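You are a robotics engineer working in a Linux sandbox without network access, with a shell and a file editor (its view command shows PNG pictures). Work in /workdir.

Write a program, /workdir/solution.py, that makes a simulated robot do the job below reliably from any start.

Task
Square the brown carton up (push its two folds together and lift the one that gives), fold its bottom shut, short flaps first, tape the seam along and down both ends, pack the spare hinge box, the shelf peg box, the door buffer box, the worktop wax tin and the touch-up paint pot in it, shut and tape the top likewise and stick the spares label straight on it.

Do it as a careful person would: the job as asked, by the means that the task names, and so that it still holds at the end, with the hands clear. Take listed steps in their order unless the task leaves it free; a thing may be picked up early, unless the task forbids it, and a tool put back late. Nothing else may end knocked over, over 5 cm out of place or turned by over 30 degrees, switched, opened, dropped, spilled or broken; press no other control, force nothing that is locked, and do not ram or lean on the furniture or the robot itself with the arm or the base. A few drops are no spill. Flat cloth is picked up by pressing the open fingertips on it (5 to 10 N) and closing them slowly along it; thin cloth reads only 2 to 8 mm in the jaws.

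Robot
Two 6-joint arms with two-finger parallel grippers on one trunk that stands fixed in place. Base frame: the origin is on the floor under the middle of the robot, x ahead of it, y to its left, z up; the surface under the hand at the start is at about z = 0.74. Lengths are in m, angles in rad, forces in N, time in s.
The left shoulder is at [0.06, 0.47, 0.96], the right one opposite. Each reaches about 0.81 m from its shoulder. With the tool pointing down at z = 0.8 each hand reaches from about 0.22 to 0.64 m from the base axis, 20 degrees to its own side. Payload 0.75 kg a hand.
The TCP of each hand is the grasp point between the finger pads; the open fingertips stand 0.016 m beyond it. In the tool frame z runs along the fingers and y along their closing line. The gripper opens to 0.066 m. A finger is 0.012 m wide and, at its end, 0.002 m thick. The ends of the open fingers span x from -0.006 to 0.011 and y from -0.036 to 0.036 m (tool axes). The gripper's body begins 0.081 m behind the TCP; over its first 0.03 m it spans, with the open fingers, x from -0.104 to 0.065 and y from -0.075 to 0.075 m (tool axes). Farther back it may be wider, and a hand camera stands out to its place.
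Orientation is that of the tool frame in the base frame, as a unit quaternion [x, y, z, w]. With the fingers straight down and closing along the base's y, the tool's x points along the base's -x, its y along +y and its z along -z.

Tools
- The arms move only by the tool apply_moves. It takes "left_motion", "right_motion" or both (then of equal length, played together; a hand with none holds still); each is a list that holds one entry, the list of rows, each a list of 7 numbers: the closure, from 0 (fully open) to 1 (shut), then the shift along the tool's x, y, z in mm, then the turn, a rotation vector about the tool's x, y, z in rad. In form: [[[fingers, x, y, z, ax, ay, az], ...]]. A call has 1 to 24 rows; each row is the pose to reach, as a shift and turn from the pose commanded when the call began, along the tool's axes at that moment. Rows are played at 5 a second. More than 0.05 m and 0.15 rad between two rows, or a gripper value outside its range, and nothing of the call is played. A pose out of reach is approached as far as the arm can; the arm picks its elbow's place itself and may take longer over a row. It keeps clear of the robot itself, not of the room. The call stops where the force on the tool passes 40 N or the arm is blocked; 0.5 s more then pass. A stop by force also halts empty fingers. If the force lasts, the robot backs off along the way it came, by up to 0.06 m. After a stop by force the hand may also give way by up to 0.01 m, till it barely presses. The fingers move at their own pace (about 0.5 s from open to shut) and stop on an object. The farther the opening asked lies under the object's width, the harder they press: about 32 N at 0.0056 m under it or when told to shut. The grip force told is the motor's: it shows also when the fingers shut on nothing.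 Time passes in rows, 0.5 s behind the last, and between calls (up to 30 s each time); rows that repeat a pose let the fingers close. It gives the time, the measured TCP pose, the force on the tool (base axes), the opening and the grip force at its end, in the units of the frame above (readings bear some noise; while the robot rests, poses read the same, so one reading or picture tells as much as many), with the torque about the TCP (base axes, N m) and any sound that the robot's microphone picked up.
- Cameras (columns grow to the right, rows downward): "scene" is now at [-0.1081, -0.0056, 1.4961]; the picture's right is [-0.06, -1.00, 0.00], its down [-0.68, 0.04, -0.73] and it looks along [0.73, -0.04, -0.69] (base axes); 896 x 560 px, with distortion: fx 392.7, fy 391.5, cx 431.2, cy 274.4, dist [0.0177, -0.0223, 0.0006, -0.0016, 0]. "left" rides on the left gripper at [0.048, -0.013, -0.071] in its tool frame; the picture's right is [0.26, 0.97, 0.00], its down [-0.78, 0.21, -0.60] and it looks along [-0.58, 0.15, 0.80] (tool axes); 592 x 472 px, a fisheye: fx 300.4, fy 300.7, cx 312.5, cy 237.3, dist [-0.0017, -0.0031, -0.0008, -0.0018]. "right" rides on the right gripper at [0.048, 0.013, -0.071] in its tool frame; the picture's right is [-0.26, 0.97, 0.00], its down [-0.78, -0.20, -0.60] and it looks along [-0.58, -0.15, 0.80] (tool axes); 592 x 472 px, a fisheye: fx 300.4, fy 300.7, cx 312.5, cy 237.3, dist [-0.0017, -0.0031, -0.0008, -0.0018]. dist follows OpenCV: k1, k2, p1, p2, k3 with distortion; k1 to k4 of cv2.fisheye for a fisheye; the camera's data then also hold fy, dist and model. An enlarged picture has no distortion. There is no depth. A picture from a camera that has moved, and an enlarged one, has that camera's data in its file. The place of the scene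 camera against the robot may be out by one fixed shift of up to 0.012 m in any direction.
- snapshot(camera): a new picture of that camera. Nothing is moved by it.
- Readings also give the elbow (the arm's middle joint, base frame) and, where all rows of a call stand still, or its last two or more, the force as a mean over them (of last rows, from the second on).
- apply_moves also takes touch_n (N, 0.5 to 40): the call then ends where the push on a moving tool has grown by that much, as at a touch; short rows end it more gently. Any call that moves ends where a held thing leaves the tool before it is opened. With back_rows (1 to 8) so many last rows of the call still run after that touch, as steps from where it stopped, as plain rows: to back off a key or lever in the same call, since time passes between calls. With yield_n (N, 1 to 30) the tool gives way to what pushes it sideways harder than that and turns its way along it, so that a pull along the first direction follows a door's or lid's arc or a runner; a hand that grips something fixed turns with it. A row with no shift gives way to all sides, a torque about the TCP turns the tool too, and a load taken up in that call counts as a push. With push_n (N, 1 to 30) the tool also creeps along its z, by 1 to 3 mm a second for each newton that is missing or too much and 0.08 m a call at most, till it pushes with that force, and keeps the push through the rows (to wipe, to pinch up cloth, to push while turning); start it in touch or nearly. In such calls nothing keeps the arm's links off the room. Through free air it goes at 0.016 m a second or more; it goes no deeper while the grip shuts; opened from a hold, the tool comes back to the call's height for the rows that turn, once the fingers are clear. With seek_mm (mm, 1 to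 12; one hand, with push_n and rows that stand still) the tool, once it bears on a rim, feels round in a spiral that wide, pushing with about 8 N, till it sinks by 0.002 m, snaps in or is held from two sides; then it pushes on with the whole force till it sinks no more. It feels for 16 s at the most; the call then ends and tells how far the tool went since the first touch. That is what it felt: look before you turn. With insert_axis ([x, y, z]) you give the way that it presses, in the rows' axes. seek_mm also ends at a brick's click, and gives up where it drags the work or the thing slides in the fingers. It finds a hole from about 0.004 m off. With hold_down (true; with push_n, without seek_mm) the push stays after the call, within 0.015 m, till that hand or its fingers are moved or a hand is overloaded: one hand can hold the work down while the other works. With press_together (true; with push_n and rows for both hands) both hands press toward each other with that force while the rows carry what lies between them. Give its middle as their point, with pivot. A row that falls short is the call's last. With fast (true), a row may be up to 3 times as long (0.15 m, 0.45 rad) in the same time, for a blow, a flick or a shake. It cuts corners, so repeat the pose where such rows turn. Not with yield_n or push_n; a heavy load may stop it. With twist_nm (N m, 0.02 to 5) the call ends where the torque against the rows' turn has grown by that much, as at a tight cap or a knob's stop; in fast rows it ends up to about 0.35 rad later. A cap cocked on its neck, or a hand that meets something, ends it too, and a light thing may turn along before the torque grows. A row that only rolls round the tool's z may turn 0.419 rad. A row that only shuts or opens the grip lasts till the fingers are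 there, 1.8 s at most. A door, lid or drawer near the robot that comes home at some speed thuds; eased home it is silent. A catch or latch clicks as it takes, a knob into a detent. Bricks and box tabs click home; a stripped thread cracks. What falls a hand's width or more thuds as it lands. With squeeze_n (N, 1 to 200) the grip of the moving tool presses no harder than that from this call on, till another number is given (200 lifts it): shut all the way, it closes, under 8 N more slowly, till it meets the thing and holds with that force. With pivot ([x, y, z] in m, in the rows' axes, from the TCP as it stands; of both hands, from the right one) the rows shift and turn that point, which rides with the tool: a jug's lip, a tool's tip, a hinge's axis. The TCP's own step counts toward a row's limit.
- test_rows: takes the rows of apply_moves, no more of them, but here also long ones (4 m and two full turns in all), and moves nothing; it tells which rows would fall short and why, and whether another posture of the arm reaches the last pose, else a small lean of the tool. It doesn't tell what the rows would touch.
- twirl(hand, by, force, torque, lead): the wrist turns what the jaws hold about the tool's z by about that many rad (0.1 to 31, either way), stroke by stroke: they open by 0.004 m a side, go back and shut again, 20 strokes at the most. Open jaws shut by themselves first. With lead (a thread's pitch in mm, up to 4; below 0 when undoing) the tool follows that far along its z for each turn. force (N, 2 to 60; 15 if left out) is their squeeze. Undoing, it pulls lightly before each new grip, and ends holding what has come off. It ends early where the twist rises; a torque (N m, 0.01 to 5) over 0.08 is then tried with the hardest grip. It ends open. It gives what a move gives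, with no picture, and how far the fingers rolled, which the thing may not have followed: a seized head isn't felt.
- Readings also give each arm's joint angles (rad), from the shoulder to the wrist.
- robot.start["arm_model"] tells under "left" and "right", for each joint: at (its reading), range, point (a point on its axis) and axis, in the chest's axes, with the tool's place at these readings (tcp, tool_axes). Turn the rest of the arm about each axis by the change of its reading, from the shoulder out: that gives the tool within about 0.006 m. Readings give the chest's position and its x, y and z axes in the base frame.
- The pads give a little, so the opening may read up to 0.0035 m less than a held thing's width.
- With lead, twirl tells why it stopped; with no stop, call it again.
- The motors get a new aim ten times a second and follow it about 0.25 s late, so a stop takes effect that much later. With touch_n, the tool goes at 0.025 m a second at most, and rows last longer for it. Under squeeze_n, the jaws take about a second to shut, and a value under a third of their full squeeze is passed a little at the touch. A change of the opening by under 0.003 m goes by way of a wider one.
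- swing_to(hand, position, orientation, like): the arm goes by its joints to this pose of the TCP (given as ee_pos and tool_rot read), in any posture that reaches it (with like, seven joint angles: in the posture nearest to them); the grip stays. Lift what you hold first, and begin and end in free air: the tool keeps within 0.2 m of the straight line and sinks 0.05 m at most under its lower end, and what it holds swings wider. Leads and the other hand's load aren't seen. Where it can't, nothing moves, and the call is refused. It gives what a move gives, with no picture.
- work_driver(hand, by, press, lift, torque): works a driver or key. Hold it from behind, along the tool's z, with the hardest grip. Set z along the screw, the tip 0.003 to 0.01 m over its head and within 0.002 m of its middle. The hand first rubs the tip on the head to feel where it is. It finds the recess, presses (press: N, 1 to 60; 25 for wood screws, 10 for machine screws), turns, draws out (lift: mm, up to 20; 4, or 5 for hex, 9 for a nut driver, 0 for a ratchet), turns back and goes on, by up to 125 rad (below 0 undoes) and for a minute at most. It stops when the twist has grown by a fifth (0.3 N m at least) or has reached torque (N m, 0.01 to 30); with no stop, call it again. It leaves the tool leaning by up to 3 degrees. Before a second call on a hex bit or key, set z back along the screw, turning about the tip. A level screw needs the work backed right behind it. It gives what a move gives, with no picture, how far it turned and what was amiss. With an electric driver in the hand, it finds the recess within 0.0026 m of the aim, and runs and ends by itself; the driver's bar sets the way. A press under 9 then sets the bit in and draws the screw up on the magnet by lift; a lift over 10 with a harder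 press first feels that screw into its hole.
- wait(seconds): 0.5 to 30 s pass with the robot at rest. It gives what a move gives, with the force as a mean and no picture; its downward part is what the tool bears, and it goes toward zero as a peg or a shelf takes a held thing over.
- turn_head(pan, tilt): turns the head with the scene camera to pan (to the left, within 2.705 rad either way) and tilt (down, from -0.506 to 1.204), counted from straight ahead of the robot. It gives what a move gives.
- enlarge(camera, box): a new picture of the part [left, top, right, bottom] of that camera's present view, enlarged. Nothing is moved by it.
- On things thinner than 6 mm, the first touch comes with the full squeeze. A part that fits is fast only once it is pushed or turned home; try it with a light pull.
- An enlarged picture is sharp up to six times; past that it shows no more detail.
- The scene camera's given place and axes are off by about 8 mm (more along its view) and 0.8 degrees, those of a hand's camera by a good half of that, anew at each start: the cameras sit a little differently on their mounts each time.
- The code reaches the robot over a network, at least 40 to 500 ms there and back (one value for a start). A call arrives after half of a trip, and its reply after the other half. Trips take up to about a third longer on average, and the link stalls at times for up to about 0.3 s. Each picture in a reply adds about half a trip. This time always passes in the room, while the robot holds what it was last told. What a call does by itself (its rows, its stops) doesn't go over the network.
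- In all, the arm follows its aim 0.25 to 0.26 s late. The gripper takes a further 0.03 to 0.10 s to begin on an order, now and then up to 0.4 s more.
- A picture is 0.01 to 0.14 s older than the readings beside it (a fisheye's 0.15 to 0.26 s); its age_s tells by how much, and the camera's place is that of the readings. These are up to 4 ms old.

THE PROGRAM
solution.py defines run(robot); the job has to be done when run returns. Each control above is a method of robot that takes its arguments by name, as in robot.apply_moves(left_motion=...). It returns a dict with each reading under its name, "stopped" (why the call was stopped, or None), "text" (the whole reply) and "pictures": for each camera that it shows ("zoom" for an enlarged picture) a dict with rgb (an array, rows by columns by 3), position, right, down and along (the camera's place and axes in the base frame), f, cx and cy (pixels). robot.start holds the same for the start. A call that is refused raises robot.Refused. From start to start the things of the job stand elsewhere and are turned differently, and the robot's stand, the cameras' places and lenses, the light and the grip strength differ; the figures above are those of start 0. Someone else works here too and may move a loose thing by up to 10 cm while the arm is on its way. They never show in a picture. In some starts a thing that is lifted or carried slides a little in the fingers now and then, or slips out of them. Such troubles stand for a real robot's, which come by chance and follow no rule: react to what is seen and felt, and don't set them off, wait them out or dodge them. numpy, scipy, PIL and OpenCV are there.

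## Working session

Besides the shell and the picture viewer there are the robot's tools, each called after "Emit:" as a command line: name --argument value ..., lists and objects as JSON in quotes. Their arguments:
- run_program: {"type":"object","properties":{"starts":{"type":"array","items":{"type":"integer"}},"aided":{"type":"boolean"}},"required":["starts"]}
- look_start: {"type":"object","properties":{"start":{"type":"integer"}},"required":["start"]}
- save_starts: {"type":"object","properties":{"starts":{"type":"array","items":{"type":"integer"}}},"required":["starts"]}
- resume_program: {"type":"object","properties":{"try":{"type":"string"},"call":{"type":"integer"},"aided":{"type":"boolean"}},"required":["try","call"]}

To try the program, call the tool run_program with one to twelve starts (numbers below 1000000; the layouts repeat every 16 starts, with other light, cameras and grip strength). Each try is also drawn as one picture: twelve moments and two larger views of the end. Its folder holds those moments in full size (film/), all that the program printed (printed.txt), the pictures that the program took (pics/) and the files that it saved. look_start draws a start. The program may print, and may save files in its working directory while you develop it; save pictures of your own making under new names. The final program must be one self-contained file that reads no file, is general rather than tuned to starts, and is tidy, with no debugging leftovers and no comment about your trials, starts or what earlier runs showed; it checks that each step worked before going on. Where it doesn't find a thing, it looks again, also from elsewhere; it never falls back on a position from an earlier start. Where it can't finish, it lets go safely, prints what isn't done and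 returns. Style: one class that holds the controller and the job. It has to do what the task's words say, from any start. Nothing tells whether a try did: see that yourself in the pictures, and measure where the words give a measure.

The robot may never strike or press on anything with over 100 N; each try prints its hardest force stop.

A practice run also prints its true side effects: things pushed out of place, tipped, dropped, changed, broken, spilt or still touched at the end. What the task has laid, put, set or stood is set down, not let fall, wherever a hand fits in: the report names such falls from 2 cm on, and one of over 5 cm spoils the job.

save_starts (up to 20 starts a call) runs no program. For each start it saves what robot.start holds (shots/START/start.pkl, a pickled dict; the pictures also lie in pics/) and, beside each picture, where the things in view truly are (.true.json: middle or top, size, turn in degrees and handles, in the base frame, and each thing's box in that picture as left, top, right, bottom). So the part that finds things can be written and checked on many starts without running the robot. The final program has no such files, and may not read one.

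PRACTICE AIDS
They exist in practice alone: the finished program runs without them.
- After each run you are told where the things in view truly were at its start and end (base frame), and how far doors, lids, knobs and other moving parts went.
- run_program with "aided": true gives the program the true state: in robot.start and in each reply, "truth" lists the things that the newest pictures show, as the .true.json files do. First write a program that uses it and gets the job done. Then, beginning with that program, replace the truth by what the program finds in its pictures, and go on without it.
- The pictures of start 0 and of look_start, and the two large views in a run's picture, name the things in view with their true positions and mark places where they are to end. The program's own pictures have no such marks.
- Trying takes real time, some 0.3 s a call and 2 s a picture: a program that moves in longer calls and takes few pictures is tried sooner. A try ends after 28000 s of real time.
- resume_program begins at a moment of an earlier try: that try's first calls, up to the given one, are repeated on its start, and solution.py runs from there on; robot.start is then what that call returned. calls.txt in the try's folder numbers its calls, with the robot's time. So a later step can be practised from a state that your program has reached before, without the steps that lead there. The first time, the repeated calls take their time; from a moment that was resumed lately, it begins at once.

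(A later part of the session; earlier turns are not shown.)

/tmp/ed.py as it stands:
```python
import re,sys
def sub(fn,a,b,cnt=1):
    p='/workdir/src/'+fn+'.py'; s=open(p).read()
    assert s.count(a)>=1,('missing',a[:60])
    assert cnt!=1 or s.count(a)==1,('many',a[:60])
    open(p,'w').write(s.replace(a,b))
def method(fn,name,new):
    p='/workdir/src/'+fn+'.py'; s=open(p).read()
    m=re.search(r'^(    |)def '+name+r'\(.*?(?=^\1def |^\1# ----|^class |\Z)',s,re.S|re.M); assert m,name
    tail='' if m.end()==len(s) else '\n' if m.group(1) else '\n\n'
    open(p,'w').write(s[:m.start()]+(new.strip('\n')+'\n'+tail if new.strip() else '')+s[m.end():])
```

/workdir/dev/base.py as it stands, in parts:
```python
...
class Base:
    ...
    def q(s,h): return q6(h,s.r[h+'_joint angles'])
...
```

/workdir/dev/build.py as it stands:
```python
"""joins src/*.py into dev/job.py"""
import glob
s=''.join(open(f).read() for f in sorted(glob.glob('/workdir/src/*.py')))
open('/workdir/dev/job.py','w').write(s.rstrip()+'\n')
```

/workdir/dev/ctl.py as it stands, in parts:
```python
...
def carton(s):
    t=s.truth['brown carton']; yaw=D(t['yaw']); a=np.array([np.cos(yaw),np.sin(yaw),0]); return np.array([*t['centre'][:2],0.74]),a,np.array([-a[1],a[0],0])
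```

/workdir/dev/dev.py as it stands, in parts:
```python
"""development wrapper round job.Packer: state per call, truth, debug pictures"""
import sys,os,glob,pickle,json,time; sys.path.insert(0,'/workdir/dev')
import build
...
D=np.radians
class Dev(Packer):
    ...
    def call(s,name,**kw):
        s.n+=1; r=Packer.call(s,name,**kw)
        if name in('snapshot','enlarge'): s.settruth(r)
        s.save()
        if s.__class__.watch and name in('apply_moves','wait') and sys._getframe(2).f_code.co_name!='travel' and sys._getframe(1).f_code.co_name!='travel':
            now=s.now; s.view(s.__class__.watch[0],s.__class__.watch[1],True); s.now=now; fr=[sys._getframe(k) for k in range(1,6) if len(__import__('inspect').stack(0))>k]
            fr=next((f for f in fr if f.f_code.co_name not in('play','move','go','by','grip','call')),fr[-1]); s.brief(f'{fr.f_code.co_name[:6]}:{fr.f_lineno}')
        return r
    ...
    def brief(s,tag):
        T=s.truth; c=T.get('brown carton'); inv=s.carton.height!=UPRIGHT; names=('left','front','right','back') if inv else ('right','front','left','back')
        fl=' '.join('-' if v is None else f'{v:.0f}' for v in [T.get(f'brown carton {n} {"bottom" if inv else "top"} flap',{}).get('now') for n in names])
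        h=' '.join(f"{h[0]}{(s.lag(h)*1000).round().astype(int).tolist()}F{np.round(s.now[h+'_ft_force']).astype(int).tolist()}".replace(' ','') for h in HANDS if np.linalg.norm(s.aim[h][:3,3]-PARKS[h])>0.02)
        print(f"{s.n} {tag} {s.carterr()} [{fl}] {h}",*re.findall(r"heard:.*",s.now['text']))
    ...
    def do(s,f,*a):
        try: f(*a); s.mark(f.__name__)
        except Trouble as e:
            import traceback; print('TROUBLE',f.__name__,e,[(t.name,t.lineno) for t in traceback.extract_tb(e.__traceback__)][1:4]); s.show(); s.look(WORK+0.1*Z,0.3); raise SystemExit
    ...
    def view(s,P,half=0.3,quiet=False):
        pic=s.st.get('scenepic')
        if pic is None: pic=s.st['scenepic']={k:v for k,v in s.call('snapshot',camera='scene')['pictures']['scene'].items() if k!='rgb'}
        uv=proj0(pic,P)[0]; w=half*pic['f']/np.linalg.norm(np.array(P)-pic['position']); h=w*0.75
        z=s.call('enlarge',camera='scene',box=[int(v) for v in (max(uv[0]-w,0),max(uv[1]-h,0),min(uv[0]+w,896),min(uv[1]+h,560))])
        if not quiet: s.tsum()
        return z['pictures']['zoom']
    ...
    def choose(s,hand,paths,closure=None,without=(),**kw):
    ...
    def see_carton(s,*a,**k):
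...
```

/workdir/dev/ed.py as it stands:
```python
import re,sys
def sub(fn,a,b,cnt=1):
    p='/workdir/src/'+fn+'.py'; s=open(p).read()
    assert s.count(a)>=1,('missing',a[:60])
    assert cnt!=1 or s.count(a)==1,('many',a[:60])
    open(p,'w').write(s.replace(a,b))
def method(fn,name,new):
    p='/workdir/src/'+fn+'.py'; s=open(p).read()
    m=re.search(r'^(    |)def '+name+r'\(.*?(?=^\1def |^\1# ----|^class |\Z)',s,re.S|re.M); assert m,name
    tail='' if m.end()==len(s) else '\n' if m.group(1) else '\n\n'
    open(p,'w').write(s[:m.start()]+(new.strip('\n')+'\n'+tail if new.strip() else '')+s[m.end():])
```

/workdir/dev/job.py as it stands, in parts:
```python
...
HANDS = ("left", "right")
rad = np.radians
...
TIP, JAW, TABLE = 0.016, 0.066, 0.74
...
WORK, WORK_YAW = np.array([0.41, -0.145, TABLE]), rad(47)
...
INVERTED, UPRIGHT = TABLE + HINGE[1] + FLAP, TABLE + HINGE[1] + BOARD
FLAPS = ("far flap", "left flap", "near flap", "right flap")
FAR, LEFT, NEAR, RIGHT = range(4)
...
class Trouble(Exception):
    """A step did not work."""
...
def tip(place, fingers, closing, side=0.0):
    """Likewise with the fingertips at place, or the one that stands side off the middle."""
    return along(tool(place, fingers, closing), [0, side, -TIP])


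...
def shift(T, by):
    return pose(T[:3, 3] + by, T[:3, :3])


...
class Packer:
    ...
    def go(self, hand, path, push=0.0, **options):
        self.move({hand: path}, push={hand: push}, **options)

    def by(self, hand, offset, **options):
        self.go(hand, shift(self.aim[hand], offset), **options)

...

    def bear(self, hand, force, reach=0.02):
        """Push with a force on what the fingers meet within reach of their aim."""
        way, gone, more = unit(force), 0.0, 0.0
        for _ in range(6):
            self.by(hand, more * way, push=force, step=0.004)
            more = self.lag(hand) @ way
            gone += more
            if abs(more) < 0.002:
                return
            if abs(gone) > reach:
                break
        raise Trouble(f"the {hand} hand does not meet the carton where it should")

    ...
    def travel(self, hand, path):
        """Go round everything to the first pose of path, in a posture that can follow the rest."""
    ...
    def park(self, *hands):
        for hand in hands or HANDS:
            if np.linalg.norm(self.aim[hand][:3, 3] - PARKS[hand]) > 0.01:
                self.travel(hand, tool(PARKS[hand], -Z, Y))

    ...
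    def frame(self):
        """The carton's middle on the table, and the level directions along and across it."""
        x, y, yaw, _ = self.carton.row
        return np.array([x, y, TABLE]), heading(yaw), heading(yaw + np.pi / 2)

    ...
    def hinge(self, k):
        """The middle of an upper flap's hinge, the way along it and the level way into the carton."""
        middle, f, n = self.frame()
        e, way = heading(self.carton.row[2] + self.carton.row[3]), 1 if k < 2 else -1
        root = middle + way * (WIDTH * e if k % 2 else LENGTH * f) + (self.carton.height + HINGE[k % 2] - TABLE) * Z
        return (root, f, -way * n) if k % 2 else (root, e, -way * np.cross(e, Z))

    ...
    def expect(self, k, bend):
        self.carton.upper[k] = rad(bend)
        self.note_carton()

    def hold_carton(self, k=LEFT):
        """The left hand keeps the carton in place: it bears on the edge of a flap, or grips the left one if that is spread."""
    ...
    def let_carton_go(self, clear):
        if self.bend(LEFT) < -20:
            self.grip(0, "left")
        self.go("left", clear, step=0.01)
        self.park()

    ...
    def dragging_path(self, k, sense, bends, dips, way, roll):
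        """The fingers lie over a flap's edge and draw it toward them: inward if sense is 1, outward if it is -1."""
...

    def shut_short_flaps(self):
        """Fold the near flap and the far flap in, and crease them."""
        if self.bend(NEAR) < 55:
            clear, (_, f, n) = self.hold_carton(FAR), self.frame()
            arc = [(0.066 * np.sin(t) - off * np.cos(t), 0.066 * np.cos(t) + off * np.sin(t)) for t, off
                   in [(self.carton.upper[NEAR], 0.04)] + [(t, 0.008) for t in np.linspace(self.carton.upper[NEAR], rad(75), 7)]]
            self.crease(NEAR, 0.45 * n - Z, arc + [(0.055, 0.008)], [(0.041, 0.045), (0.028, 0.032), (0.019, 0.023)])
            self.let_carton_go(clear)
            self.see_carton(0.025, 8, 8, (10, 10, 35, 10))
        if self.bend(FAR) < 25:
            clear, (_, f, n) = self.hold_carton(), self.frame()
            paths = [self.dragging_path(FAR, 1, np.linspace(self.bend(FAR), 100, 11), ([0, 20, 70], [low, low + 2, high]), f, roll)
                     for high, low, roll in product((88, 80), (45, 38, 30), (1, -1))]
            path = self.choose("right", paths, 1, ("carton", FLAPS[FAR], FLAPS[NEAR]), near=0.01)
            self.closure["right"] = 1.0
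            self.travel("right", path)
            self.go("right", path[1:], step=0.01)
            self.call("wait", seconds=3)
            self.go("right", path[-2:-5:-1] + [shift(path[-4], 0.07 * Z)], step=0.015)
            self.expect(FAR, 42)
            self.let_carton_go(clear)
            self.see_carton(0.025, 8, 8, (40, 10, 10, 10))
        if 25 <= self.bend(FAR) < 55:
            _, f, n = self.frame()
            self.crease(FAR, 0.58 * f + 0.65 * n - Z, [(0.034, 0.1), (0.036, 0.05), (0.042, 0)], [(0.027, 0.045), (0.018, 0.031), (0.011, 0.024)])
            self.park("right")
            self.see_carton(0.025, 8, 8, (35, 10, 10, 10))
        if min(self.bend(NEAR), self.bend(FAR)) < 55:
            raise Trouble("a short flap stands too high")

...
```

```bash
cd /workdir; cat > /tmp/e.py <<'EOF'
import sys; sys.path.insert(0,'/workdir/dev')
from ed import *
method('70_flaps','crease','''
    def crease(self, k, bend):
        """With the jaws astride a short wall, press its flap down into the carton, to so many degrees."""
        (root, e, inward), (_, f, n) = self.hinge(k), self.frame()
        run, depth = (0.01, 0.017) if self.carton.height == UPRIGHT else (0.04, 0.024)
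        if k == NEAR:
            turns = np.linspace(self.carton.upper[k], rad(75), 7)
            arc = (0.066j - np.r_[0.04, np.full(7, 0.008)]) * np.exp(-1j * np.r_[turns[0], turns])
            fingers, margin, way_in = 0.45 * n - Z, 0.004, [*zip(arc.real, arc.imag), (0.055, 0.008), (0.055, -depth)]
        else:
            fingers, margin, way_in = 0.58 * f + 0.65 * n - Z, 0.013, [(0.034, 0.1), (0.036, 0.05), (0.042, 0), (0.042, -depth)]

        def place(x, z, gap, roll):
            """The tool with its inner fingertip x inward of the hinge and z above it."""
            return tip(root + run * e + x * inward + z * Z, fingers, roll * inward, -roll * gap / 2)

        paths = [[place(x, z, JAW, roll) for x, z in way_in] for roll in (1, -1)]
        path = self.choose("right", paths, 0, ("carton", FLAPS[k]), near=0.01)
        self.closure["right"] = 0.0
        self.travel("right", path)
        self.go("right", path[1:], step=0.009)
        for x in np.arange(max((depth + 0.004) / np.tan(rad(bend - 90)), 0.011), way_in[-1][0] - 0.003, 0.01)[::-1]:
            self.regrip("right", 1 - (x + margin) / JAW, place(x, -depth, x + margin, 1 if path is paths[0] else -1))
        self.call("wait", seconds=10)
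        self.regrip("right", 0, path[-1])
        self.by("right", 0.115 * Z, step=0.015)
        self.expect(k, bend - 48)
''')
method('70_flaps','shut_short_flaps','''
    def drag_far_flap(self):
        clear, (_, f, _) = self.hold_carton(), self.frame()
        paths = [self.dragging_path(FAR, 1, np.linspace(self.bend(FAR), 100, 11), ([0, 20, 70], [low, low + 2, high]), f, roll)
                 for high, low, roll in product((88, 80), (45, 38, 30), (1, -1))]
        path = self.choose("right", paths, 1, ("carton", FLAPS[FAR], FLAPS[NEAR]), near=0.01)
        self.closure["right"] = 1.0
        self.travel("right", path)
        self.go("right", path[1:], step=0.01)
        self.call("wait", seconds=3)
        self.go("right", path[-2:-5:-1] + [shift(path[-4], 0.07 * Z)], step=0.015)
        self.expect(FAR, 45)
        self.let_carton_go(clear)

    def shut_short_flaps(self):
        """Fold the near flap and the far flap in, and crease them till they stay nearly shut."""
        for k in (NEAR, FAR):
            bend = 123
            for _ in range(4):
                if self.bend(k) > 58:
                    break
                if k == NEAR:
                    clear = self.hold_carton(FAR)
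                    self.crease(k, bend)
                    self.let_carton_go(clear)
                elif self.bend(k) < 25:
                    self.drag_far_flap()
                    bend -= 14
                else:
                    self.crease(k, bend)
                    self.park()
                self.see_carton(0.025, 8, 8, np.where(np.arange(4) == k, 45, 10))
                bend += 14
            if self.bend(k) <= 58:
                raise Trouble("a short flap stands too high")
''')
sub('30_motion','''    def bear(self''','''    def regrip(self, hand, closure, T):
        """Change the opening on the way to a pose; card that slides out of the jaws meanwhile is no mishap."""
        self.closure[hand] = float(closure)
        for _ in range(3):
            with suppress(Slip):
                return self.go(hand, T, step=0.003, rest=2)

    def bear(self''')
EOF
python3 /tmp/e.py; cat src/75_tape.py
cat > solution.py <<'EOF'
import sys; sys.path.insert(0,'/workdir/dev')
from dev import *
def run(robot):
    s=Dev(robot,('091_start13',297))
    s.do(s.slide,WORK,WORK_YAW)
    s.do(s.shut_short_flaps)
    s.do(s.slide,WORK,WORK_YAW)
    Dev.watch=(WORK+0.15*Z,0.3)
    s.do(s.shut_long_flaps)
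EOF
```

```text
    # ---- the tape ----

    def gun_pose(self, roller, pitch, ahead):
        """The tool pose that brings the held gun's roller to a point, its nose pitched down by so many degrees."""
        u, v = dipped(ahead, pitch), dipped(ahead, pitch - 90)
        return along(pose(roller, np.column_stack([u, v, np.cross(u, v)])), -ROLLER) @ self.held["right"].grip

    def note_grip(self, grip):
        self.held["right"].grip = grip
        self.load["right"] = (4.5, np.c_[put(inverse(grip), GUN_BALLS[:, :3]), GUN_BALLS[:, 3]])
        self.nose["right"] = put(inverse(grip), ROLLER)

    def take_gun(self):
        """Lift the tape gun by its handle."""
        self.find_gun()
        grips = [self.gun @ tool(GUN_GRIP + x * X, dipped(X, dip), Y)
                 for dip, x in ((27, 0), (34, 0.012), (41, 0.022), (48, 0.023), (55, 0.023))]
        T = self.choose("right", [[shift(T, 0.07 * Z), T] for T in grips], 0, (*GUN_PARTS, "left"), near=0.008)[1]
        grip = inverse(self.gun) @ T
        self.closure["right"] = 0.0
        self.travel("right", [shift(T, 0.07 * Z), T])
        if not still_there(self.look(put(self.gun, ROLL), 0.14), "tape", put(self.gun, drum(0.106, 0.05) + ROLL)):
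            raise Trouble("the tape gun has moved")
        self.go("right", T, step=0.01)
        self.grip(1, "right")
        if not 0.012 < self.gap("right") < 0.03:
            self.grip(0, "right")
            raise Trouble("the tape gun is not in the jaws")
        for name in GUN_PARTS:
            del self.things[name]
        self.held["right"] = SimpleNamespace(name="tape gun", home=T, opening=0)
        self.note_grip(grip)
        self.by("right", 0.16 * Z, step=0.02)

    def see_gun(self):
        """Find how the gun sits in the jaws, from its roll as seen in a few poses."""
        sights, roll = [], drum(0.106, 0.05) + ROLL
        for place, yaw in (([0.45, -0.42, 0.9], 5), ([0.44, -0.3, 0.98], 30), ([0.42, -0.33, 0.92], 60)):
            with suppress(NoRoom):
                self.travel("right", self.choose("right", [[self.gun_pose(np.add(place, [0, 0, up]), 50, heading(rad(yaw)))] for up in (0, 0.04)]))
                middle = put(self.at("right") @ inverse(self.held["right"].grip), ROLL)
                view = self.look(middle, 0.13)
                near = outline(view, put(self.at("right") @ inverse(self.held["right"].grip), roll), 0.025)
                scale = pixels_per_metre(view, middle)
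                sights += [(view, self.at("right"), pixels, roll)
                           for pixels in blobs(coloured(view, "tape") & near, 0.02 * scale, (0.03 * scale) ** 2)[:1]]
        if len(sights) < 2:
            raise Trouble("the tape gun is not to be seen in the hand")
        handle = pose(self.held["right"].grip[:3, 3])
        T, misfit = fit_outline([(*rest, corners - handle[:3, 3]) for *rest, corners in sights],
                                [inverse(self.held["right"].grip) @ handle], np.array([0.003, 0.001, 0.003, 0.02, 0.08, 0.02]))
        if misfit > 0.004:
            raise Trouble("the tape gun sits badly in the hand")
        self.note_grip(handle @ inverse(T))

    def return_gun(self):
        home = self.held["right"].home
        self.set_down("right", [shift(home, 0.08 * Z), home])
        self.nose["right"] = TIP * Z
        self.note_gun()

    def run_tape(self, marks):
        _, f, _ = self.frame()
        path = [self.gun_pose(self.top() + (x * f + z * Z) / 1000, pitch, f) for x, z, pitch, _, _ in marks]
        return path, [ahead * f + up * Z for *_, ahead, up in marks]

    def tape_seam(self):
        """Tape up the far wall, along the seam and down the near wall, while the left hand holds the flaps."""
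        for tries_left in (2, 1, 0):
            try:
                self.take_gun()
                break
            except Trouble:
                if not tries_left or "right" in self.held:
                    raise
                self.back_off("right")
                self.park("right")
        self.see_gun()
        self.see_carton(0.008, 3, 2)
        _, f, n = self.frame()
        (first, first_push), (second, second_push) = self.run_tape(TAPE_ON), self.run_tape(TAPE_OFF)
        self.travel("right", first + second)
        self.go("right", first[1:], push=first_push[1:], step=0.005, turn=0.04)
        aside = shift(self.aim["left"], 0.06 * n + 0.05 * f)
        self.go("left", [shift(self.aim["left"], 0.03 * Z + 0.03 * n), shift(aside, 0.03 * Z), shift(aside, 0.005 * Z)], step=0.012)
        self.go("left", aside, push=-14 * Z, step=0.004)
        self.heard = ""
        self.go("right", second, push=second_push, step=0.006, turn=0.04)
        self.by("left", 0.04 * Z + 0.03 * n, step=0.012)
        cut = "snap" in self.heard
        self.return_gun()
        self.park()
        self.see_carton(0.02, 6, 3, (0, 45, 0, 45))
        if min(self.bend(LEFT), self.bend(RIGHT)) < 80 or not cut:
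            raise Trouble("the tape does not hold the flaps")
        self.carton.upper[:] = np.pi / 2
        self.note_carton()
```

Emit:
resume_program --try "091_start13" --call 297 --aided true

```text
start 13: the program ran to its end; ended at 844 s after 72 calls; force stops 0; side effects: spares carton back bottom is still touched; spares carton front bottom is still touched; picture: runs/095_start13/film.png
truly, at the start (base frame, m): brown carton middle [0.487, -0.142, 0.742], turned -112.0 degrees; spare hinge box middle [0.392, 0.192, 0.757], turned 100.0 degrees; brown carton inside top [0.445, -0.126, 0.828], turned -112.0 degrees; shelf peg box middle [0.338, 0.027, 0.753], turned -52.0 degrees; door buffer box middle [0.494, 0.179, 0.755], turned -62.0 degrees; worktop wax tin middle [0.37, 0.286, 0.753], turned -118.0 degrees; touch-up paint pot middle [0.48, 0.069, 0.765], turned -167.0 degrees; spares label middle [0.609, 0.121, 0.815], turned -94.0 degrees; brown carton left bottom flap middle [0.416, -0.076, 0.749], turned to 0.0 degrees (shut 90.0, open 0.0); brown carton front bottom flap middle [0.399, -0.107, 0.742], turned to 0.0 degrees (shut 90.0, open 0.0); brown carton back bottom flap middle [0.337, -0.265, 0.752], turned to 0.0 degrees (shut 90.0, open 0.0); brown carton left wall middle [0.499, -0.109, 0.749], turned to 2.0 degrees (shut 90.0, open 0.0); label feeder middle [0.635, 0.119, 0.777], turned -94.0 degrees; brown carton back wall middle [0.424, -0.3, 0.752], turned to 178.0 degrees (shut 90.0, open 0.0); brown carton left top flap middle [0.583, -0.143, 0.749], turned to 0.0 degrees (shut 90.0, open 0.0); brown carton front top flap middle [0.574, -0.177, 0.742], turned to 0.0 degrees (shut 90.0, open 0.0)
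truly, at the end (base frame, m): brown carton middle [0.365, -0.122, 0.876], turned -133.0 degrees; spare hinge box middle [0.392, 0.192, 0.757], turned 100.0 degrees; shelf peg box middle [0.46, 0.38, 0.753], turned -134.0 degrees; door buffer box middle [0.494, 0.179, 0.755], turned -62.0 degrees; worktop wax tin middle [0.37, 0.286, 0.753], turned -118.0 degrees; touch-up paint pot middle [0.561, 0.278, 0.765], turned -169.0 degrees; spares label middle [0.609, 0.121, 0.815], turned -94.0 degrees; brown carton front bottom flap middle [0.37, -0.127, 0.97], turned to 9.3 degrees (shut 90.0, open 0.0); brown carton back bottom flap middle [0.487, -0.237, 0.97], turned to 7.8 degrees (shut 90.0, open 0.0); brown carton right bottom flap middle [0.373, -0.24, 0.934], turned to 74.9 degrees (shut 90.0, open 0.0); brown carton back wall middle [0.491, -0.241, 0.876], turned to 90.1 degrees (shut 90.0, open 0.0); brown carton right wall middle [0.345, -0.271, 0.876], turned to 89.9 degrees (shut 90.0, open 0.0); brown carton left bottom flap middle [0.483, -0.123, 0.934], turned to 76.1 degrees (shut 90.0, open 0.0); brown carton back top flap middle [0.49, -0.24, 0.783], turned to 1.8 degrees (shut 90.0, open 0.0); brown carton front top flap middle [0.365, -0.122, 0.783], turned to -0.4 degrees (shut 90.0, open 0.0); brown carton left wall middle [0.512, -0.093, 0.876], turned to 89.9 degrees (shut 90.0, open 0.0)
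truly, parts that move: brown carton left bottom flap turns from 90 (shut) to 0 (open) degrees: 0 at the start, -0.5 to 126.4 on the way, 76.1 at the end; brown carton front bottom flap turns from 90 (shut) to 0 (open) degrees: 0 at the start, -1 to 9.3 on the way, 9.3 at the end; brown carton back bottom flap turns from 90 (shut) to 0 (open) degrees: 0 at the start, -1.5 to 8.1 on the way, 7.8 at the end; brown carton left wall turns from 90 (shut) to 0 (open) degrees: 2 at the start, 2 to 89.9 on the way, 89.9 at the end; brown carton back wall turns from 90 (shut) to 0 (open) degrees: 178 at the start, 90.1 to 178 on the way, 90.1 at the end; brown carton left top flap turns from 90 (shut) to 0 (open) degrees: 0 at the start, 0 to 0 on the way, 0 at the end; brown carton front top flap turns from 90 (shut) to 0 (open) degrees: 0 at the start, -0.4 to 2.7 on the way, -0.4 at the end; brown carton right bottom flap turns from 90 (shut) to 0 (open) degrees: 1.4 at the start, 1.4 to 124.4 on the way, 74.9 at the end
== slide [297]
[300] C 0.398 -0.144 42 87 f0.31 e-0,-1,-0 w85.2 t90 |-2/-0 0/-0 0/1 -2/-1
[315] C 0.400 -0.140 42 87 f0.34 e2,-1,-0 wNone t90 |-2/- -0/- 78/- -4/-
[319] C 0.399 -0.140 42 87 f0.33 e1,-1,0 w87.7 t90 |-2/0 -0/-0 78/75 -4/-2
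[335] C 0.397 -0.139 42 87 f0.32 e0,-1,-0 wNone t90 |51/- 0/- 77/- -3/-
[344] C 0.405 -0.135 41 87 f0.35 e1,-1,1 wNone t90 |76/- -1/- 78/- -4/-
== shut_short_flaps [344]
[351] C 0.404 -0.135 41 87 f0.34 e1,-1,1 w87.7 t90 |76/76 -1/-1 78/75 -4/-1
[361] C 0.413 -0.149 47 87 f0.36 e1,-1,0 wNone t90 |76/- -1/- 78/- -4/-
== slide [361]
[365] C 0.413 -0.149 47 87 f0.32 e1,-1,0 w87.5 t90 |76/76 -1/-1 78/75 -4/-1
368 shut_l:1573 e-12,35,0 w89.9 t90 [76 9 75 8] l[-28,3,39]F[-1,0,2] r[55,-66,30]F[0,-3,1]
TROUBLE shut_long_flaps a move fell short: stopped in row 19 (right hand): the arm was blocked; the commanded pose is now the measured one [('shut_long_flaps', 1573), ('move', 694), ('play', 659)]
[368]  | l [ 0.325 -0.152  0.997] e[0. 0. 0.] 0.0d F[-1. -0.  2.] g66.1 | r [ 0.454 -0.283  0.993] e[0. 0. 0.] 0.0d F[ 0. -3.  1.] g0.1 // stopped in row 19 (right hand): the arm was blocked; the commanded pose is now the measured one
```

```bash
cd /workdir; python3 dev/mont.py last -2 2 640; tail -4 runs/095*/calls.txt | cut -c1-600; cat > /tmp/st.py <<'EOF'
import sys,glob,pickle; sys.path.insert(0,'/workdir/dev')
from dev import *
def load(run,n=None):
    st={}
    with open(glob.glob(f'/workdir/runs/{run}*/state.pkl')[0],'rb') as fh:
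        while True:
            try: k,v=pickle.load(fh); st[k]=v
            except Exception: break
    return (lambda n: SimpleNamespace(**pickle.loads(st[n]))) if n is None else SimpleNamespace(**pickle.loads(st[n]))
EOF
cp /tmp/st.py dev/st.py; cd dev; python3 -c "
from st import *
L=load('095')
for n in (362,363,364,365,366,367,368):
    try: s=L(n); print(n,{h:s.q[h].round(2) for h in HANDS})
    except KeyError: pass
"
```

```text
/workdir/runs/095_start13 2 (1280, 402)
366 842.8 s apply_moves
367 843.0 s snapshot
368 843.2 s enlarge
369 843.5 s enlarge
362 {'left': array([-1.35,  0.41,  1.53,  1.07,  0.57, -1.35]), 'right': array([-0.76, -0.27,  1.72,  0.  ,  1.69, -0.76])}
363 {'left': array([-1.35,  0.41,  1.53,  1.07,  0.57, -1.35]), 'right': array([-0.76, -0.27,  1.72,  0.  ,  1.69, -0.76])}
364 {'left': array([-1.35,  0.41,  1.53,  1.07,  0.57, -1.35]), 'right': array([ 0.1 ,  0.38,  1.47,  0.79,  1.51, -1.9 ])}
365 {'left': array([-1.35,  0.41,  1.53,  1.07,  0.57, -1.35]), 'right': array([ 0.1 ,  0.38,  1.47,  0.79,  1.51, -1.9 ])}
366 {'left': array([-1.25,  0.74,  1.07,  0.86,  0.56, -1.06]), 'right': array([ 0.36,  0.21,  1.77,  0.69,  1.2 , -1.76])}
367 {'left': array([-1.25,  0.74,  1.07,  0.86,  0.56, -1.06]), 'right': array([ 0.36,  0.21,  1.77,  0.69,  1.2 , -1.76])}
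368 {'left': array([-1.25,  0.74,  1.07,  0.86,  0.56, -1.06]), 'right': array([ 0.36,  0.21,  1.77,  0.69,  1.2 , -1.76])}
```

View /workdir/tmp/m.png

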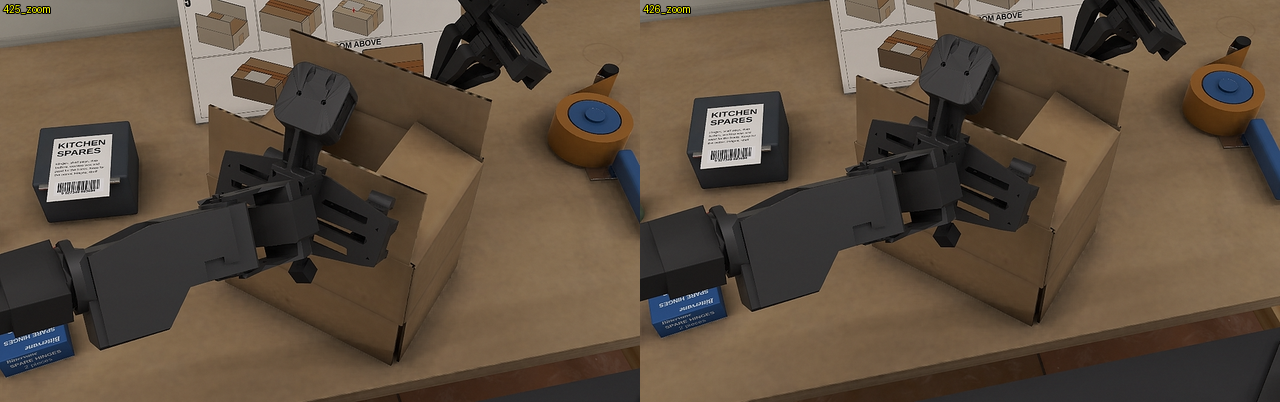

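```bash
cd /workdir; for r in runs/04[1-9]* runs/05* runs/06[0-7]*; do echo "$r: $(grep -o 'T\[[0-9]*\] wall.*' $r/printed.txt | sed 's/| (\[.*//; s/wall [A-Za-z0-9.]* //' | awk 'NR%3==1' | tail -7 | sed 's/\.[0-9]//g; s/T\[//; s/\] | bot//; s/| top *$//' | tr '\n' ';' | cut -c1-260)"; done 2>/dev/null | grep -v ': $'; ls dev dev/*/ | head -60 | tr '\n' ' '
```

```text
runs/041_start13: 100 R-1 B-0 ;116 L0 R14 F-2 B-0 | top R0 F-1 ;
runs/042_start13: 119 L0 R6 F-1 B-0 | top F-1 ;126 L0 R65 F-7 B-4 | top R0 ;134 L21 R40 F-3 B-2 | top L-1 ;140 L25 R40 F-5 B-10 | top L-1 F1 ;
runs/043_start13: 133 L0 R40 F-1 B-1 | top F-0 ;
runs/044_start13: 183 L0 R72 F-0 B-1 | top R0 ;191 L88 R72 F-0 B-1 | top L-0 F0 ;202 L44 R72 F4 B2 | top B10 ;
runs/045_start13: 195 L44 R72 F-0 B-1 | top L-0 ;203 L44 R136 F-0 B-1 | top R0 F0 ;
runs/046_start13: 207 L44 R156 F-0 B-1 | top R0 F0 ;219 L128 R89 F-0 B-1 | top L-0 F0 ;225 L144 R89 F-0 B-1 | top L-0 F1 ;
runs/047_start13: 229 L91 R89 F-0 B-1 | top L-0 ;238 L89 R89 F68 B79 | top B2 ;
runs/048_start13: 243 L90 R90 F90 B90 | top F8 ;252 L90 R90 F80 B90 | top R0 ;
runs/049_start13: 260 L90 R90 F80 B90 | top R0 ;268 L90 R90 F81 B90 | top R0 ;275 R90 F82 B90 | top R0 B-0 ;
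runs/050_start13: 276 L90 R90 F85 B90 | top R0 ;284 L87 R89 F49 B57 | top R0 ;
runs/053_start13: 247 R90 F51 B90 | top R0 F7 B-2 ;254 L90 R90 F87 B90 | top R0 F7 ;
runs/060_start13: 315 L90 R90 F90 B90 | top F2 ;
runs/061_start13: 317 L90 R90 F90 B90 | top F2 ;
runs/064_start13: 325 L90 R90 F90 B90 | top F1 ;334 L90 R90 F90 B90 | top F-0 ;340 L90 R90 F90 B90 | top F-0 B0 ;346 L89 R89 F90 B89 | top L-0 F-0 B0 ;
runs/065_start13: 325 L90 R90 F90 B90 | top F1 ;
dev: __pycache__ base.py box.py build.py cal0.py col.py ctl.py dev.py dry.py ed.py gun.py job.py kin.py lag.py lag2.py layouts.py lint.py mock.py mont.py ov.py p rect.py rep.py scan1.py scan2.py scan3.py scan4.py st.py steps.py tips.py tips2.py vis.py  dev/__pycache__/: base.cpython-313.pyc box.cpython-313.pyc build.cpython-313.pyc ctl.cpython-313.pyc dev.cpython-313.pyc gun.cpython-313.pyc job.cpython-313.pyc kin.cpython-313.pyc steps.cpython-313.pyc 
```

```bash
cd /workdir; for r in runs/06[4-9]*; do echo "== $r $(wc -l < $r/printed.txt)"; tail -n 3 $r/printed.txt | cut -c1-200; done; ls dev/p | tr '\n' ' '; ls *.md dev/*.md notes* 2>/dev/null
```

```text
== runs/064_start13 23
   T[344] wall 92.0 | bot L89.9 R89.9 F90.2 B89.9 | top F-0.8 B0.5 | ([0.402, -0.112, 0.836], 13.0, 97)
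   T[346] wall 92.0 | bot L89.9 R89.9 F90.2 B89.9 | top L-0.6 F-0.7 B0.5 | ([0.394, -0.113, 0.792], 16.0, 90)
== flipped [346]
== runs/065_start13 18
[341] up | l [0.446 0.132 1.006] e[-1.8 -0.4 -0.1] 0.1d F[ 0. -0. -1.] g0.3
    {'centre': [0.5, 0.134, 0.985], 'size': [0.076, 0.114, 0.0], 'yaw': -92.0, 'tilt': 32}
== up [342]
== runs/066_start13 11
  File "/workdir/dev/job.py", line 378, in travel
    raise Trouble(f"the {hand} hand cannot reach {path[0][:3, 3].round(2)}")
job.Trouble: the left hand cannot reach [ 0.43 -0.09  1.06]
== runs/067_start13 19
    {'centre': [0.368, -0.119, 0.928], 'yaw': -120.0, 'tilt': 1}
[366] done | l [ 0.305 -0.092  0.991] e[-4.3 -0.9 -7.6] 0.5d F[ 2. -3. -1.] g13.1 | r [ 0.392 -0.139  1.037] e[-1.6  0.8 -5.7] 0.7d F[-2. -1. -1.] g39.8
    {'centre': [0.366, -0.12, 0.929], 'yaw': -119.0, 'tilt': 0}
== runs/068_start3 0
== runs/068_start6 0
== runs/069_start0 2
marks 31 med 0.57 big [ 4.3  8.6 20.2 33.  36.1] [ 0.   0.3  0.4 -1.6 -0.3  1.1 -0.1  0.5  0.4  0.  -0.6  0.3] [  9.2   0.4 -15.5 -11.6   2.5   3.9]
== calibrated [54]
== runs/069_start12 2
marks 24 med 0.37 big [ 6.6  8.2  9.6  9.9 32.2] [-2.7  0.2 -0.1  4.6 -2.2  2.2 -1.8 -0.1  0.4  2.2  2.1  3.9] [ -9.4  -7.5   3.4 -21.2 -11.2 -10.1]
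== calibrated [54]
== runs/069_start13 2
marks 29 med 0.45 big [ 4.3  4.8  5.6  9.2 11.6] [-1.8  0.  -0.4  4.2  0.1  2.4  0.1 -0.4  0.4 -1.1  0.8  1.8] [ 15.7  -9.9  -8.8  -4.  -11.1  -2.2]
== calibrated [54]
== runs/069_start3 2
marks 32 med 0.48 big [ 6.1 13.5 14.4 14.6 14.8] [ 1.2  0.6  0.9 -3.1  1.2  0.3  0.7  0.6  0.5 -1.   0.2  0.4] [-27.1  -0.9 -14.   -2.   20.2  -1.1]
== calibrated [54]
dev/p 
```

```bash
cd /workdir; cat > solution.py <<'EOF'
import sys; sys.path.insert(0,'/workdir/dev')
from dev import *
def run(robot):
    s=Dev(robot,('095_start13',361))
    call=s.call; Dev.SKIP+=('call',); W=[10]
    def call2(name,**k):
        if name=='wait':
            for i in range(W[0]//30): call(name,seconds=30)
            if W[0]%30: call(name,seconds=W[0]%30)
            s.view(WORK+0.15*Z,0.3,True); s.brief('held'); return
        return call(name,**k)
    s.call=call2
    for k,b,w in ((NEAR,125,1),(NEAR,125,90),(NEAR,125,1),(NEAR,135,1),(NEAR,135,30),(NEAR,135,120)):
        W[0]=w; s.carton.upper[k]=D(70); s.crease(k,b); s.view(WORK+0.15*Z,0.3,True); s.brief(f'{b} {w}s')
        call('wait',seconds=30); s.view(WORK+0.15*Z,0.3,True); s.brief('later')
        s.park(); s.carton.upper[k]=D(80); s.see_carton(0.02,6,4)
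EOF
```

```text
(no output)
```

Emit:
resume_program --try "095_start13" --call 361 --aided true

```text
start 13: the program ran to its end; ended at 1415 s after 97 calls; force stops 0; side effects: none; picture: runs/096_start13/film.png
truly, at the start (base frame, m): brown carton middle [0.487, -0.142, 0.742], turned -112.0 degrees; spare hinge box middle [0.392, 0.192, 0.757], turned 100.0 degrees; brown carton inside top [0.445, -0.126, 0.828], turned -112.0 degrees; shelf peg box middle [0.338, 0.027, 0.753], turned -52.0 degrees; door buffer box middle [0.494, 0.179, 0.755], turned -62.0 degrees; worktop wax tin middle [0.37, 0.286, 0.753], turned -118.0 degrees; touch-up paint pot middle [0.48, 0.069, 0.765], turned -167.0 degrees; spares label middle [0.609, 0.121, 0.815], turned -94.0 degrees; brown carton left bottom flap middle [0.416, -0.076, 0.749], turned to 0.0 degrees (shut 90.0, open 0.0); brown carton front bottom flap middle [0.399, -0.107, 0.742], turned to 0.0 degrees (shut 90.0, open 0.0); brown carton back bottom flap middle [0.337, -0.265, 0.752], turned to 0.0 degrees (shut 90.0, open 0.0); brown carton left wall middle [0.499, -0.109, 0.749], turned to 2.0 degrees (shut 90.0, open 0.0); label feeder middle [0.635, 0.119, 0.777], turned -94.0 degrees; brown carton back wall middle [0.424, -0.3, 0.752], turned to 178.0 degrees (shut 90.0, open 0.0); brown carton left top flap middle [0.583, -0.143, 0.749], turned to 0.0 degrees (shut 90.0, open 0.0); brown carton front top flap middle [0.574, -0.177, 0.742], turned to 0.0 degrees (shut 90.0, open 0.0)
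truly, at the end (base frame, m): brown carton middle [0.34, -0.098, 0.876], turned -129.0 degrees; spare hinge box middle [0.392, 0.192, 0.757], turned 100.0 degrees; brown carton inside top [0.407, -0.153, 0.921], turned -129.0 degrees; shelf peg box middle [0.46, 0.38, 0.753], turned -134.0 degrees; door buffer box middle [0.494, 0.179, 0.755], turned -62.0 degrees; worktop wax tin middle [0.37, 0.286, 0.753], turned -118.0 degrees; touch-up paint pot middle [0.561, 0.278, 0.765], turned -169.0 degrees; spares label middle [0.609, 0.121, 0.815], turned -94.0 degrees
truly, parts that move: brown carton left bottom flap turns from 90 (shut) to 0 (open) degrees: 0 at the start, -0.5 to 126.6 on the way, 75.5 at the end; brown carton front bottom flap turns from 90 (shut) to 0 (open) degrees: 0 at the start, -1.1 to 0 on the way, -0.8 at the end; brown carton back bottom flap turns from 90 (shut) to 0 (open) degrees: 0 at the start, -1.5 to 0 on the way, -1 at the end; brown carton left wall turns from 90 (shut) to 0 (open) degrees: 2 at the start, 2 to 87.7 on the way, 87.7 at the end; brown carton back wall turns from 90 (shut) to 0 (open) degrees: 178 at the start, 92.2 to 178 on the way, 92.3 at the end; brown carton left top flap turns from 90 (shut) to 0 (open) degrees: 0 at the start, 0 to 0 on the way, 0 at the end; brown carton front top flap turns from 90 (shut) to 0 (open) degrees: 0 at the start, 0 to 2.7 on the way, 0.2 at the end; brown carton right bottom flap turns from 90 (shut) to 0 (open) degrees: 1.4 at the start, 1.4 to 130.2 on the way, 77.9 at the end
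369 held e-1,-2,1 w87.5 t90 [76 -1 127 -1] r[1,0,1]F[2,1,2]
372 125 1s e4,2,0 w87.7 t90 [76 -1 76 -1] r[0,-2,-2]F[0,0,-2]
374 later e4,2,0 w87.7 t90 [76 -1 76 -1] r[1,-1,3]F[0,0,0]
[377] C 0.410 -0.151 47 88 f0.36 e-0,-1,0 wNone t90 |76/- -1/- 80/- -4/-
385 held e1,0,0 w87.5 t90 [76 -1 126 -1] r[0,-2,1]F[0,0,1]
388 125 90s e5,4,-1 w87.7 t90 [76 -1 77 -1] r[0,-2,-2]F[-1,0,-1]
390 later e5,4,-1 w87.7 t90 [76 -1 77 -1] r[1,0,3]F[1,0,0]
[393] C 0.406 -0.155 48 87 f0.36 e-0,-0,0 wNone t90 |76/- -1/- 80/- -4/-
399 held e-0,-0,0 w87.5 t90 [76 -1 127 -1] r[0,-1,0]F[2,2,0]
402 125 1s e4,4,-1 w87.7 t90 [76 -1 77 -1] r[-1,-1,-2]F[0,0,-1]
404 later e4,4,-1 w87.7 t90 [76 -1 77 -1] r[0,0,3]F[1,0,0]
[407] C 0.403 -0.159 49 87 f0.36 e-0,-0,-0 wNone t90 |76/- -1/- 80/- -4/-
416 held e-3,-3,-0 w87.5 t90 [76 -1 130 -1] r[3,2,5]F[3,2,0]
419 135 1s e-0,-0,-1 w87.7 t90 [76 -1 78 -1] r[1,1,5]F[1,0,-1]
421 later e-0,-0,-1 w87.7 t90 [76 -1 78 -1] r[1,2,10]F[1,0,0]
[424] C 0.404 -0.157 50 87 f0.36 e-0,-1,-0 wNone t90 |76/- -1/- 80/- -4/-
432 held e-2,-5,-0 w87.5 t90 [76 -1 129 -1] r[2,2,7]F[1,0,0]
435 135 30s e-0,-1,-0 w87.7 t90 [76 -1 78 -1] r[0,1,5]F[0,1,0]
437 later e-0,-1,-0 w87.7 t90 [76 -1 78 -1] r[1,1,10]F[1,0,1]
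[440] C 0.404 -0.157 51 87 f0.36 e0,-0,1 wNone t90 |76/- -1/- 80/- -4/-
451 held e-2,-3,-0 w87.5 t90 [76 -1 128 -1] r[3,1,7]F[0,1,0]
454 135 120s e0,-0,-0 w87.7 t90 [76 -1 78 -1] r[1,0,6]F[0,0,0]
456 later e0,-0,-0 w87.7 t90 [76 -1 78 -1] r[1,1,11]F[1,0,0]
[458] C 0.406 -0.156 51 87 f0.35 e0,-1,0 wNone t90 |76/- -1/- 80/- -4/-
```

```bash
cd /workdir; cat src/50_goods.py src/80_pack.py
```

```text
    # ---- the goods ----

    def grips(self, good, depth=0.022, leans=None):
        """Tool poses in the frame of a good that hold it across its short side, leaning ahead and aside."""
        leans = leans or [(lean, aside) for aside in (0, 14, -14) for lean in (0, 15, -15, 30, -30, 42, -42, 52, -52)]
        yaws = rad(np.arange(0, 360, 20)) if good.round else (0, np.pi)
        height = max(good.size[2] / 2 - depth, 0.007 - good.size[2] / 2)
        grips = [(along(tip(height * Z, dipped(heading(yaw), 90 - lean), heading(yaw + np.pi / 2)), [-0.003, 0, 0]), yaw, aside)
                 for lean, aside in leans for yaw in yaws]
        return [turned(T, heading(yaw), rad(aside), height * Z) for T, yaw, aside in grips]

    def way_to(self, hand, name, grips):
        """The way down to a good by the best of some grips, and the closure of the jaws for it."""
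        good = self.goods[name]
        opening = max(0, 1 - (good.size[1] + 0.018) / JAW)
        paths = [[shift(T, 0.045 * Z), T] for T in (good.T @ grip for grip in grips)]
        return self.choose(hand, paths, opening, (name, *HANDS), near=0.012), opening

    def pick(self, hand, name, grips):
        """Lift a good by the best of some grips; gives the grip."""
        good = self.goods[name]
        (above, T), opening = self.way_to(hand, name, grips)
        self.closure[hand] = opening
        self.travel(hand, [above, T])
        if not still_there(self.look(good.T[:3, 3], 0.1), GOODS[name][0], put(good.T, good.corners)):
            raise Trouble(f"the {name} has moved")
        for height in (good.size[2] / 2, 0):
            self.go(hand, shift(T, height * Z), step=0.008)
            if self.lag(hand)[2] > 0.005:
                raise Trouble(f"the fingers came down on the {name}")
        self.grip(1, hand)
        if abs(self.gap(hand) + 0.0015 - good.size[1]) > 0.006:
            self.grip(opening, hand)
            raise Trouble(f"the {name} is not in the jaws")
        grip = inverse(good.T) @ T
        del self.things[name]
        self.held[hand] = SimpleNamespace(name=name, home=T, opening=opening)
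        self.load[hand] = (0.8, np.array([[*inverse(grip)[:3, 3], np.linalg.norm(good.size[:2]) / 2]]))
        self.go(hand, above, step=0.015)
        return grip

    def set_down(self, hand, path):
        """Bring what a hand holds along a path to rest, let go, and go back the same way."""
        self.travel(hand, path)
        if self.gap(hand) < 0.01:
            raise Slip(f"the {self.held[hand].name} has slipped out")
        self.go(hand, path[1:-1] + [shift(path[-1], 0.012 * Z)], step=0.015)
        self.go(hand, shift(path[-1], -0.002 * Z), step=0.004)
        del self.load[hand]
        self.grip(self.held.pop(hand).opening, hand)
        self.go(hand, path[-2::-1], step=0.015)

    def free_spots(self, name, xs, ys):
        """Places on the table with room for a good and for fingers round it, the roomiest first."""
        spots = np.array([(x, y, TABLE + self.goods[name].size[2] / 2) for y in ys for x in xs
                          if x > self.edge + 0.05 and y < self.left_edge - 0.045])
        room = np.min([box_distance(*box, spots) for other, box in self.things.items() if other != name], axis=0)
        order = np.argsort(-np.minimum(room, 0.085), kind="stable")
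        return spots[order[room[order] > 0.05]][:12]

    def shift_good(self, hand, name, goals):
        """Carry a good to one of some poses on the table."""
        good = self.goods[name]
        grip = self.pick(hand, name, self.grips(good))
        goals = [T @ grip for T in goals]
        balls = self.load.pop(hand)
        try:
            path = self.choose(hand, [[shift(T, 0.045 * Z), T] for T in goals], self.held[hand].opening, near=0.012)
        finally:
            self.load[hand] = balls
        good.T = path[-1] @ inverse(grip)
        self.set_down(hand, path)
        self.things[name] = (good.T, good.size / 2)

    def free_good(self, name):
        """Draw a good away from its neighbours with a fingertip on its top."""
        good = self.find_good(name)
        middle, near = good.T[:3, 3], np.arange(-0.06, 0.061, 0.015)
        touches = [resting(tip(middle, dipped(heading(yaw), dip), roll * heading(yaw + np.pi / 2)), middle[2] + good.size[2] / 2, 0)
                   for dip, yaw, roll in product((75, 60, 45), rad([45, -45, 90, 0, -90]), (1, -1))]
        hand = "left" if middle[1] > 0.03 else "right"
        path = self.choose(hand, [[shift(T, 0.04 * Z), T, shift(T, spot - middle), shift(T, spot - middle + 0.04 * Z)]
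                                  for spot in self.free_spots(name, middle[0] + near, middle[1] + near)[:4] for T in touches],
                           1, (name,), near=0.008)
        self.closure[hand] = 1.0
        self.travel(hand, path)
        self.go(hand, [path[1], *path[1:], path[3]], step=0.006, push=np.outer([0, -5, -5, 0, 0], Z))
        self.park(hand)

    def clear_away(self, name):
        """Stand a good to the left of where the carton is worked on."""

        def places(xs, ys):
            return [flat(spot, yaw) for spot in self.free_spots(name, xs, ys) for yaw in rad(np.arange(0, 360, 45))]

        good = self.find_good(name)
        if good.T[1, 3] - good.size[0] / 2 > 0.1:
            return
        try:
            self.way_to("left", name, self.grips(good))
        except NoRoom:
            self.park("left")
            self.shift_good("right", name, places(np.arange(0.27, 0.44, 0.02), (0.04, 0.02, 0.06, 0, 0.08, -0.02)))
            self.park("right")
            self.find_good(name)
        self.shift_good("left", name, places(np.arange(0.28, 0.62, 0.02), np.arange(0.19, 0.47, 0.02)))

    def clear_table(self):
        """Clear all goods away, from the left on; one that is hemmed in waits for the others."""
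        waiting = sorted((name for name in GOODS if name not in self.packed), key=lambda name: -self.goods[name].T[1, 3])
        for turn in range(4):
            for name in list(waiting):
                with suppress(NoRoom):
                    if turn > 1:
                        self.free_good(name)
                    self.attempt(self.clear_away, name)
                    waiting.remove(name)
        self.park()

    # ---- packing ----

    def packing_paths(self, name, grip):
        """The ways down into the carton to a good's berth, with the good either way round."""
        good, yaw = self.goods[name], self.carton.row[2]
        floor = flat([*self.carton.row[:2], TABLE + 2 * BOARD], yaw)
        place, turn = BERTHS[name]
        berth = put(floor, place) + good.size[2] / 2 * Z
        entry = put(floor, np.multiply(place, [0.7, 0.7, 0])) + (0.2 + good.size[2] / 2) * Z
        yaw += rad(turn + 90) - np.arctan2(grip[1, 1], grip[0, 1])
        return [[flat(point, yaw + half) @ grip for point in (entry, berth + 0.045 * Z, berth)] for half in (0, np.pi)]

    def packing_grips(self, name):
        """The grips with which the right hand can bring a good to its berth."""
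        good = self.goods[name]
        choices = [self.grips(good, 0.016, [(lean, 0)]) for lean in (0, 12, -12, 22, -22, -30)]
        scores = [max(self.rate("right", path, 1 - good.size[1] / JAW, ("carton", *HANDS), 0.012)
                      for path in self.packing_paths(name, grips[0])) for grips in choices]
        if max(scores) <= 0:
            raise NoRoom(f"no way into the carton for the {name}")
        return [grip for grips, score in zip(choices, scores) if score > 0.8 * max(scores) for grip in grips]

    def pack(self, name):
        """Put a good in the carton; the left hand first brings it within reach of the right if need be."""
        self.find_good(name)
        grips = self.packing_grips(name)
        try:
            self.way_to("right", name, grips)
        except NoRoom:
            self.hand_over(name, grips)
        grip = self.pick("right", name, grips)
        self.see_carton(0.008, 3)
        load = self.load.pop("right")
        path = self.choose("right", self.packing_paths(name, grip), 1 - self.goods[name].size[1] / JAW, ("carton",), near=0.012)
        self.load["right"] = load
        self.goods[name].T = path[-1] @ inverse(grip)
        self.held["right"].opening = 1 - (self.goods[name].size[1] + 0.01) / JAW
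        self.set_down("right", path)
        self.park("right")
        self.see_carton(0.02, 6)
        self.packed.append(name)

    def hand_over(self, name, grips):
        """The left hand stands a good where the right can take it by one of some grips."""
        good, goals = self.goods[name], []
        for spot, yaw in product(self.free_spots(name, np.arange(0.29, 0.44, 0.02), (0.04, 0.02, 0.06, 0)), rad(np.arange(0, 180, 30))):
            paths = [[shift(T, 0.045 * Z), T] for T in (flat(spot, yaw) @ grip for grip in grips[::1 + 2 * good.round])]
            if len(goals) < 12 and any(self.rate("right", path, 0, (name, *HANDS), 0.012) > 0.7 for path in paths):
                goals += [flat(spot, yaw), flat(spot, yaw + np.pi)]
        self.shift_good("left", name, goals)
        self.park("left")
        self.find_good(name)

    # ---- the label ----

    def take_label(self):
        """Peel the label off its feeder by the end that stands out; gives the way its jaws face."""
        self.find_label()
        d, front = self.label[:3, 0], put(self.label, -LABEL[0] / 2 * X)
        paths = [[tip(front + x * d + z * Z, dipped(d, dip), roll * Z) for x, z in ((-0.03, 0.012), (0.015, 0), (-0.09, 0.036), (-0.09, 0.14))]
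                 for dip, roll in product((20, 25, 30), (1, -1))]
        path = self.choose("left", paths, 0.55, ("label feeder",), near=0.01)
        self.closure["left"] = 0.55
        self.travel("left", path)
        self.go("left", path[1], step=0.006)
        self.grip(1, "left")
        self.go("left", path[2], step=0.006)
        self.go("left", path[3], step=0.015)
        return np.sign(path[0][2, 1])

    def stick_label(self):
        """Lay the label beside the tape, along the carton, and press it on."""
        roll = self.take_label()
        self.see_carton(0.008, 3)
        _, f, n = self.frame()
        end = self.top() + 0.043 * n - LABEL[0] / 2 * f
        path = [tip(end + x * f + z * Z, dipped(f, dip), roll * Z)
                for x, z, dip in ((0.024, 0.12, 30), (0.024, 0.07, 30), (0.018, 0.045, 28), (0.015, 0.025, 25), (0.015, 0.01, 22))]
        self.load["left"] = (0, np.array([[0, 0, 0.05, 0.04], [0, 0, 0.09, 0.04]]))
        self.travel("left", path)
        del self.load["left"]
        self.go("left", path[1:], step=0.006)
        self.dab(end + 0.09 * f, False)
        self.grip(0.8, "left")
        self.go("left", [shift(path[-1], 0.004 * Z - 0.04 * f), shift(path[-1], 0.05 * Z - 0.07 * f)], step=0.006)
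        self.by("right", 0.03 * Z, step=0.01)
        self.park("left")
        for x in (0.06, 0.035, 0.01, 0.104):
            self.dab(end + x * f, True)
        self.park()

    def dab(self, point, lift):
        _, f, n = self.frame()
        touches = [resting(tip(point, dipped(way, dip), roll * n), point[2], 0.04)
                   for way, dip, roll in product((f, -f), (90, 80, 70), (1, -1))]
        path = self.choose("right", [[shift(T, 0.04 * Z), T] for T in touches], 0.4, ("carton", *FLAPS), near=0.01)
        self.closure["right"] = 0.4
        self.travel("right", path)
        self.go("right", [shift(path[1], 0.008 * Z), path[1]] + [path[0]] * lift, step=0.006, push=[0 * Z, -6 * Z] + [0 * Z] * lift)
```

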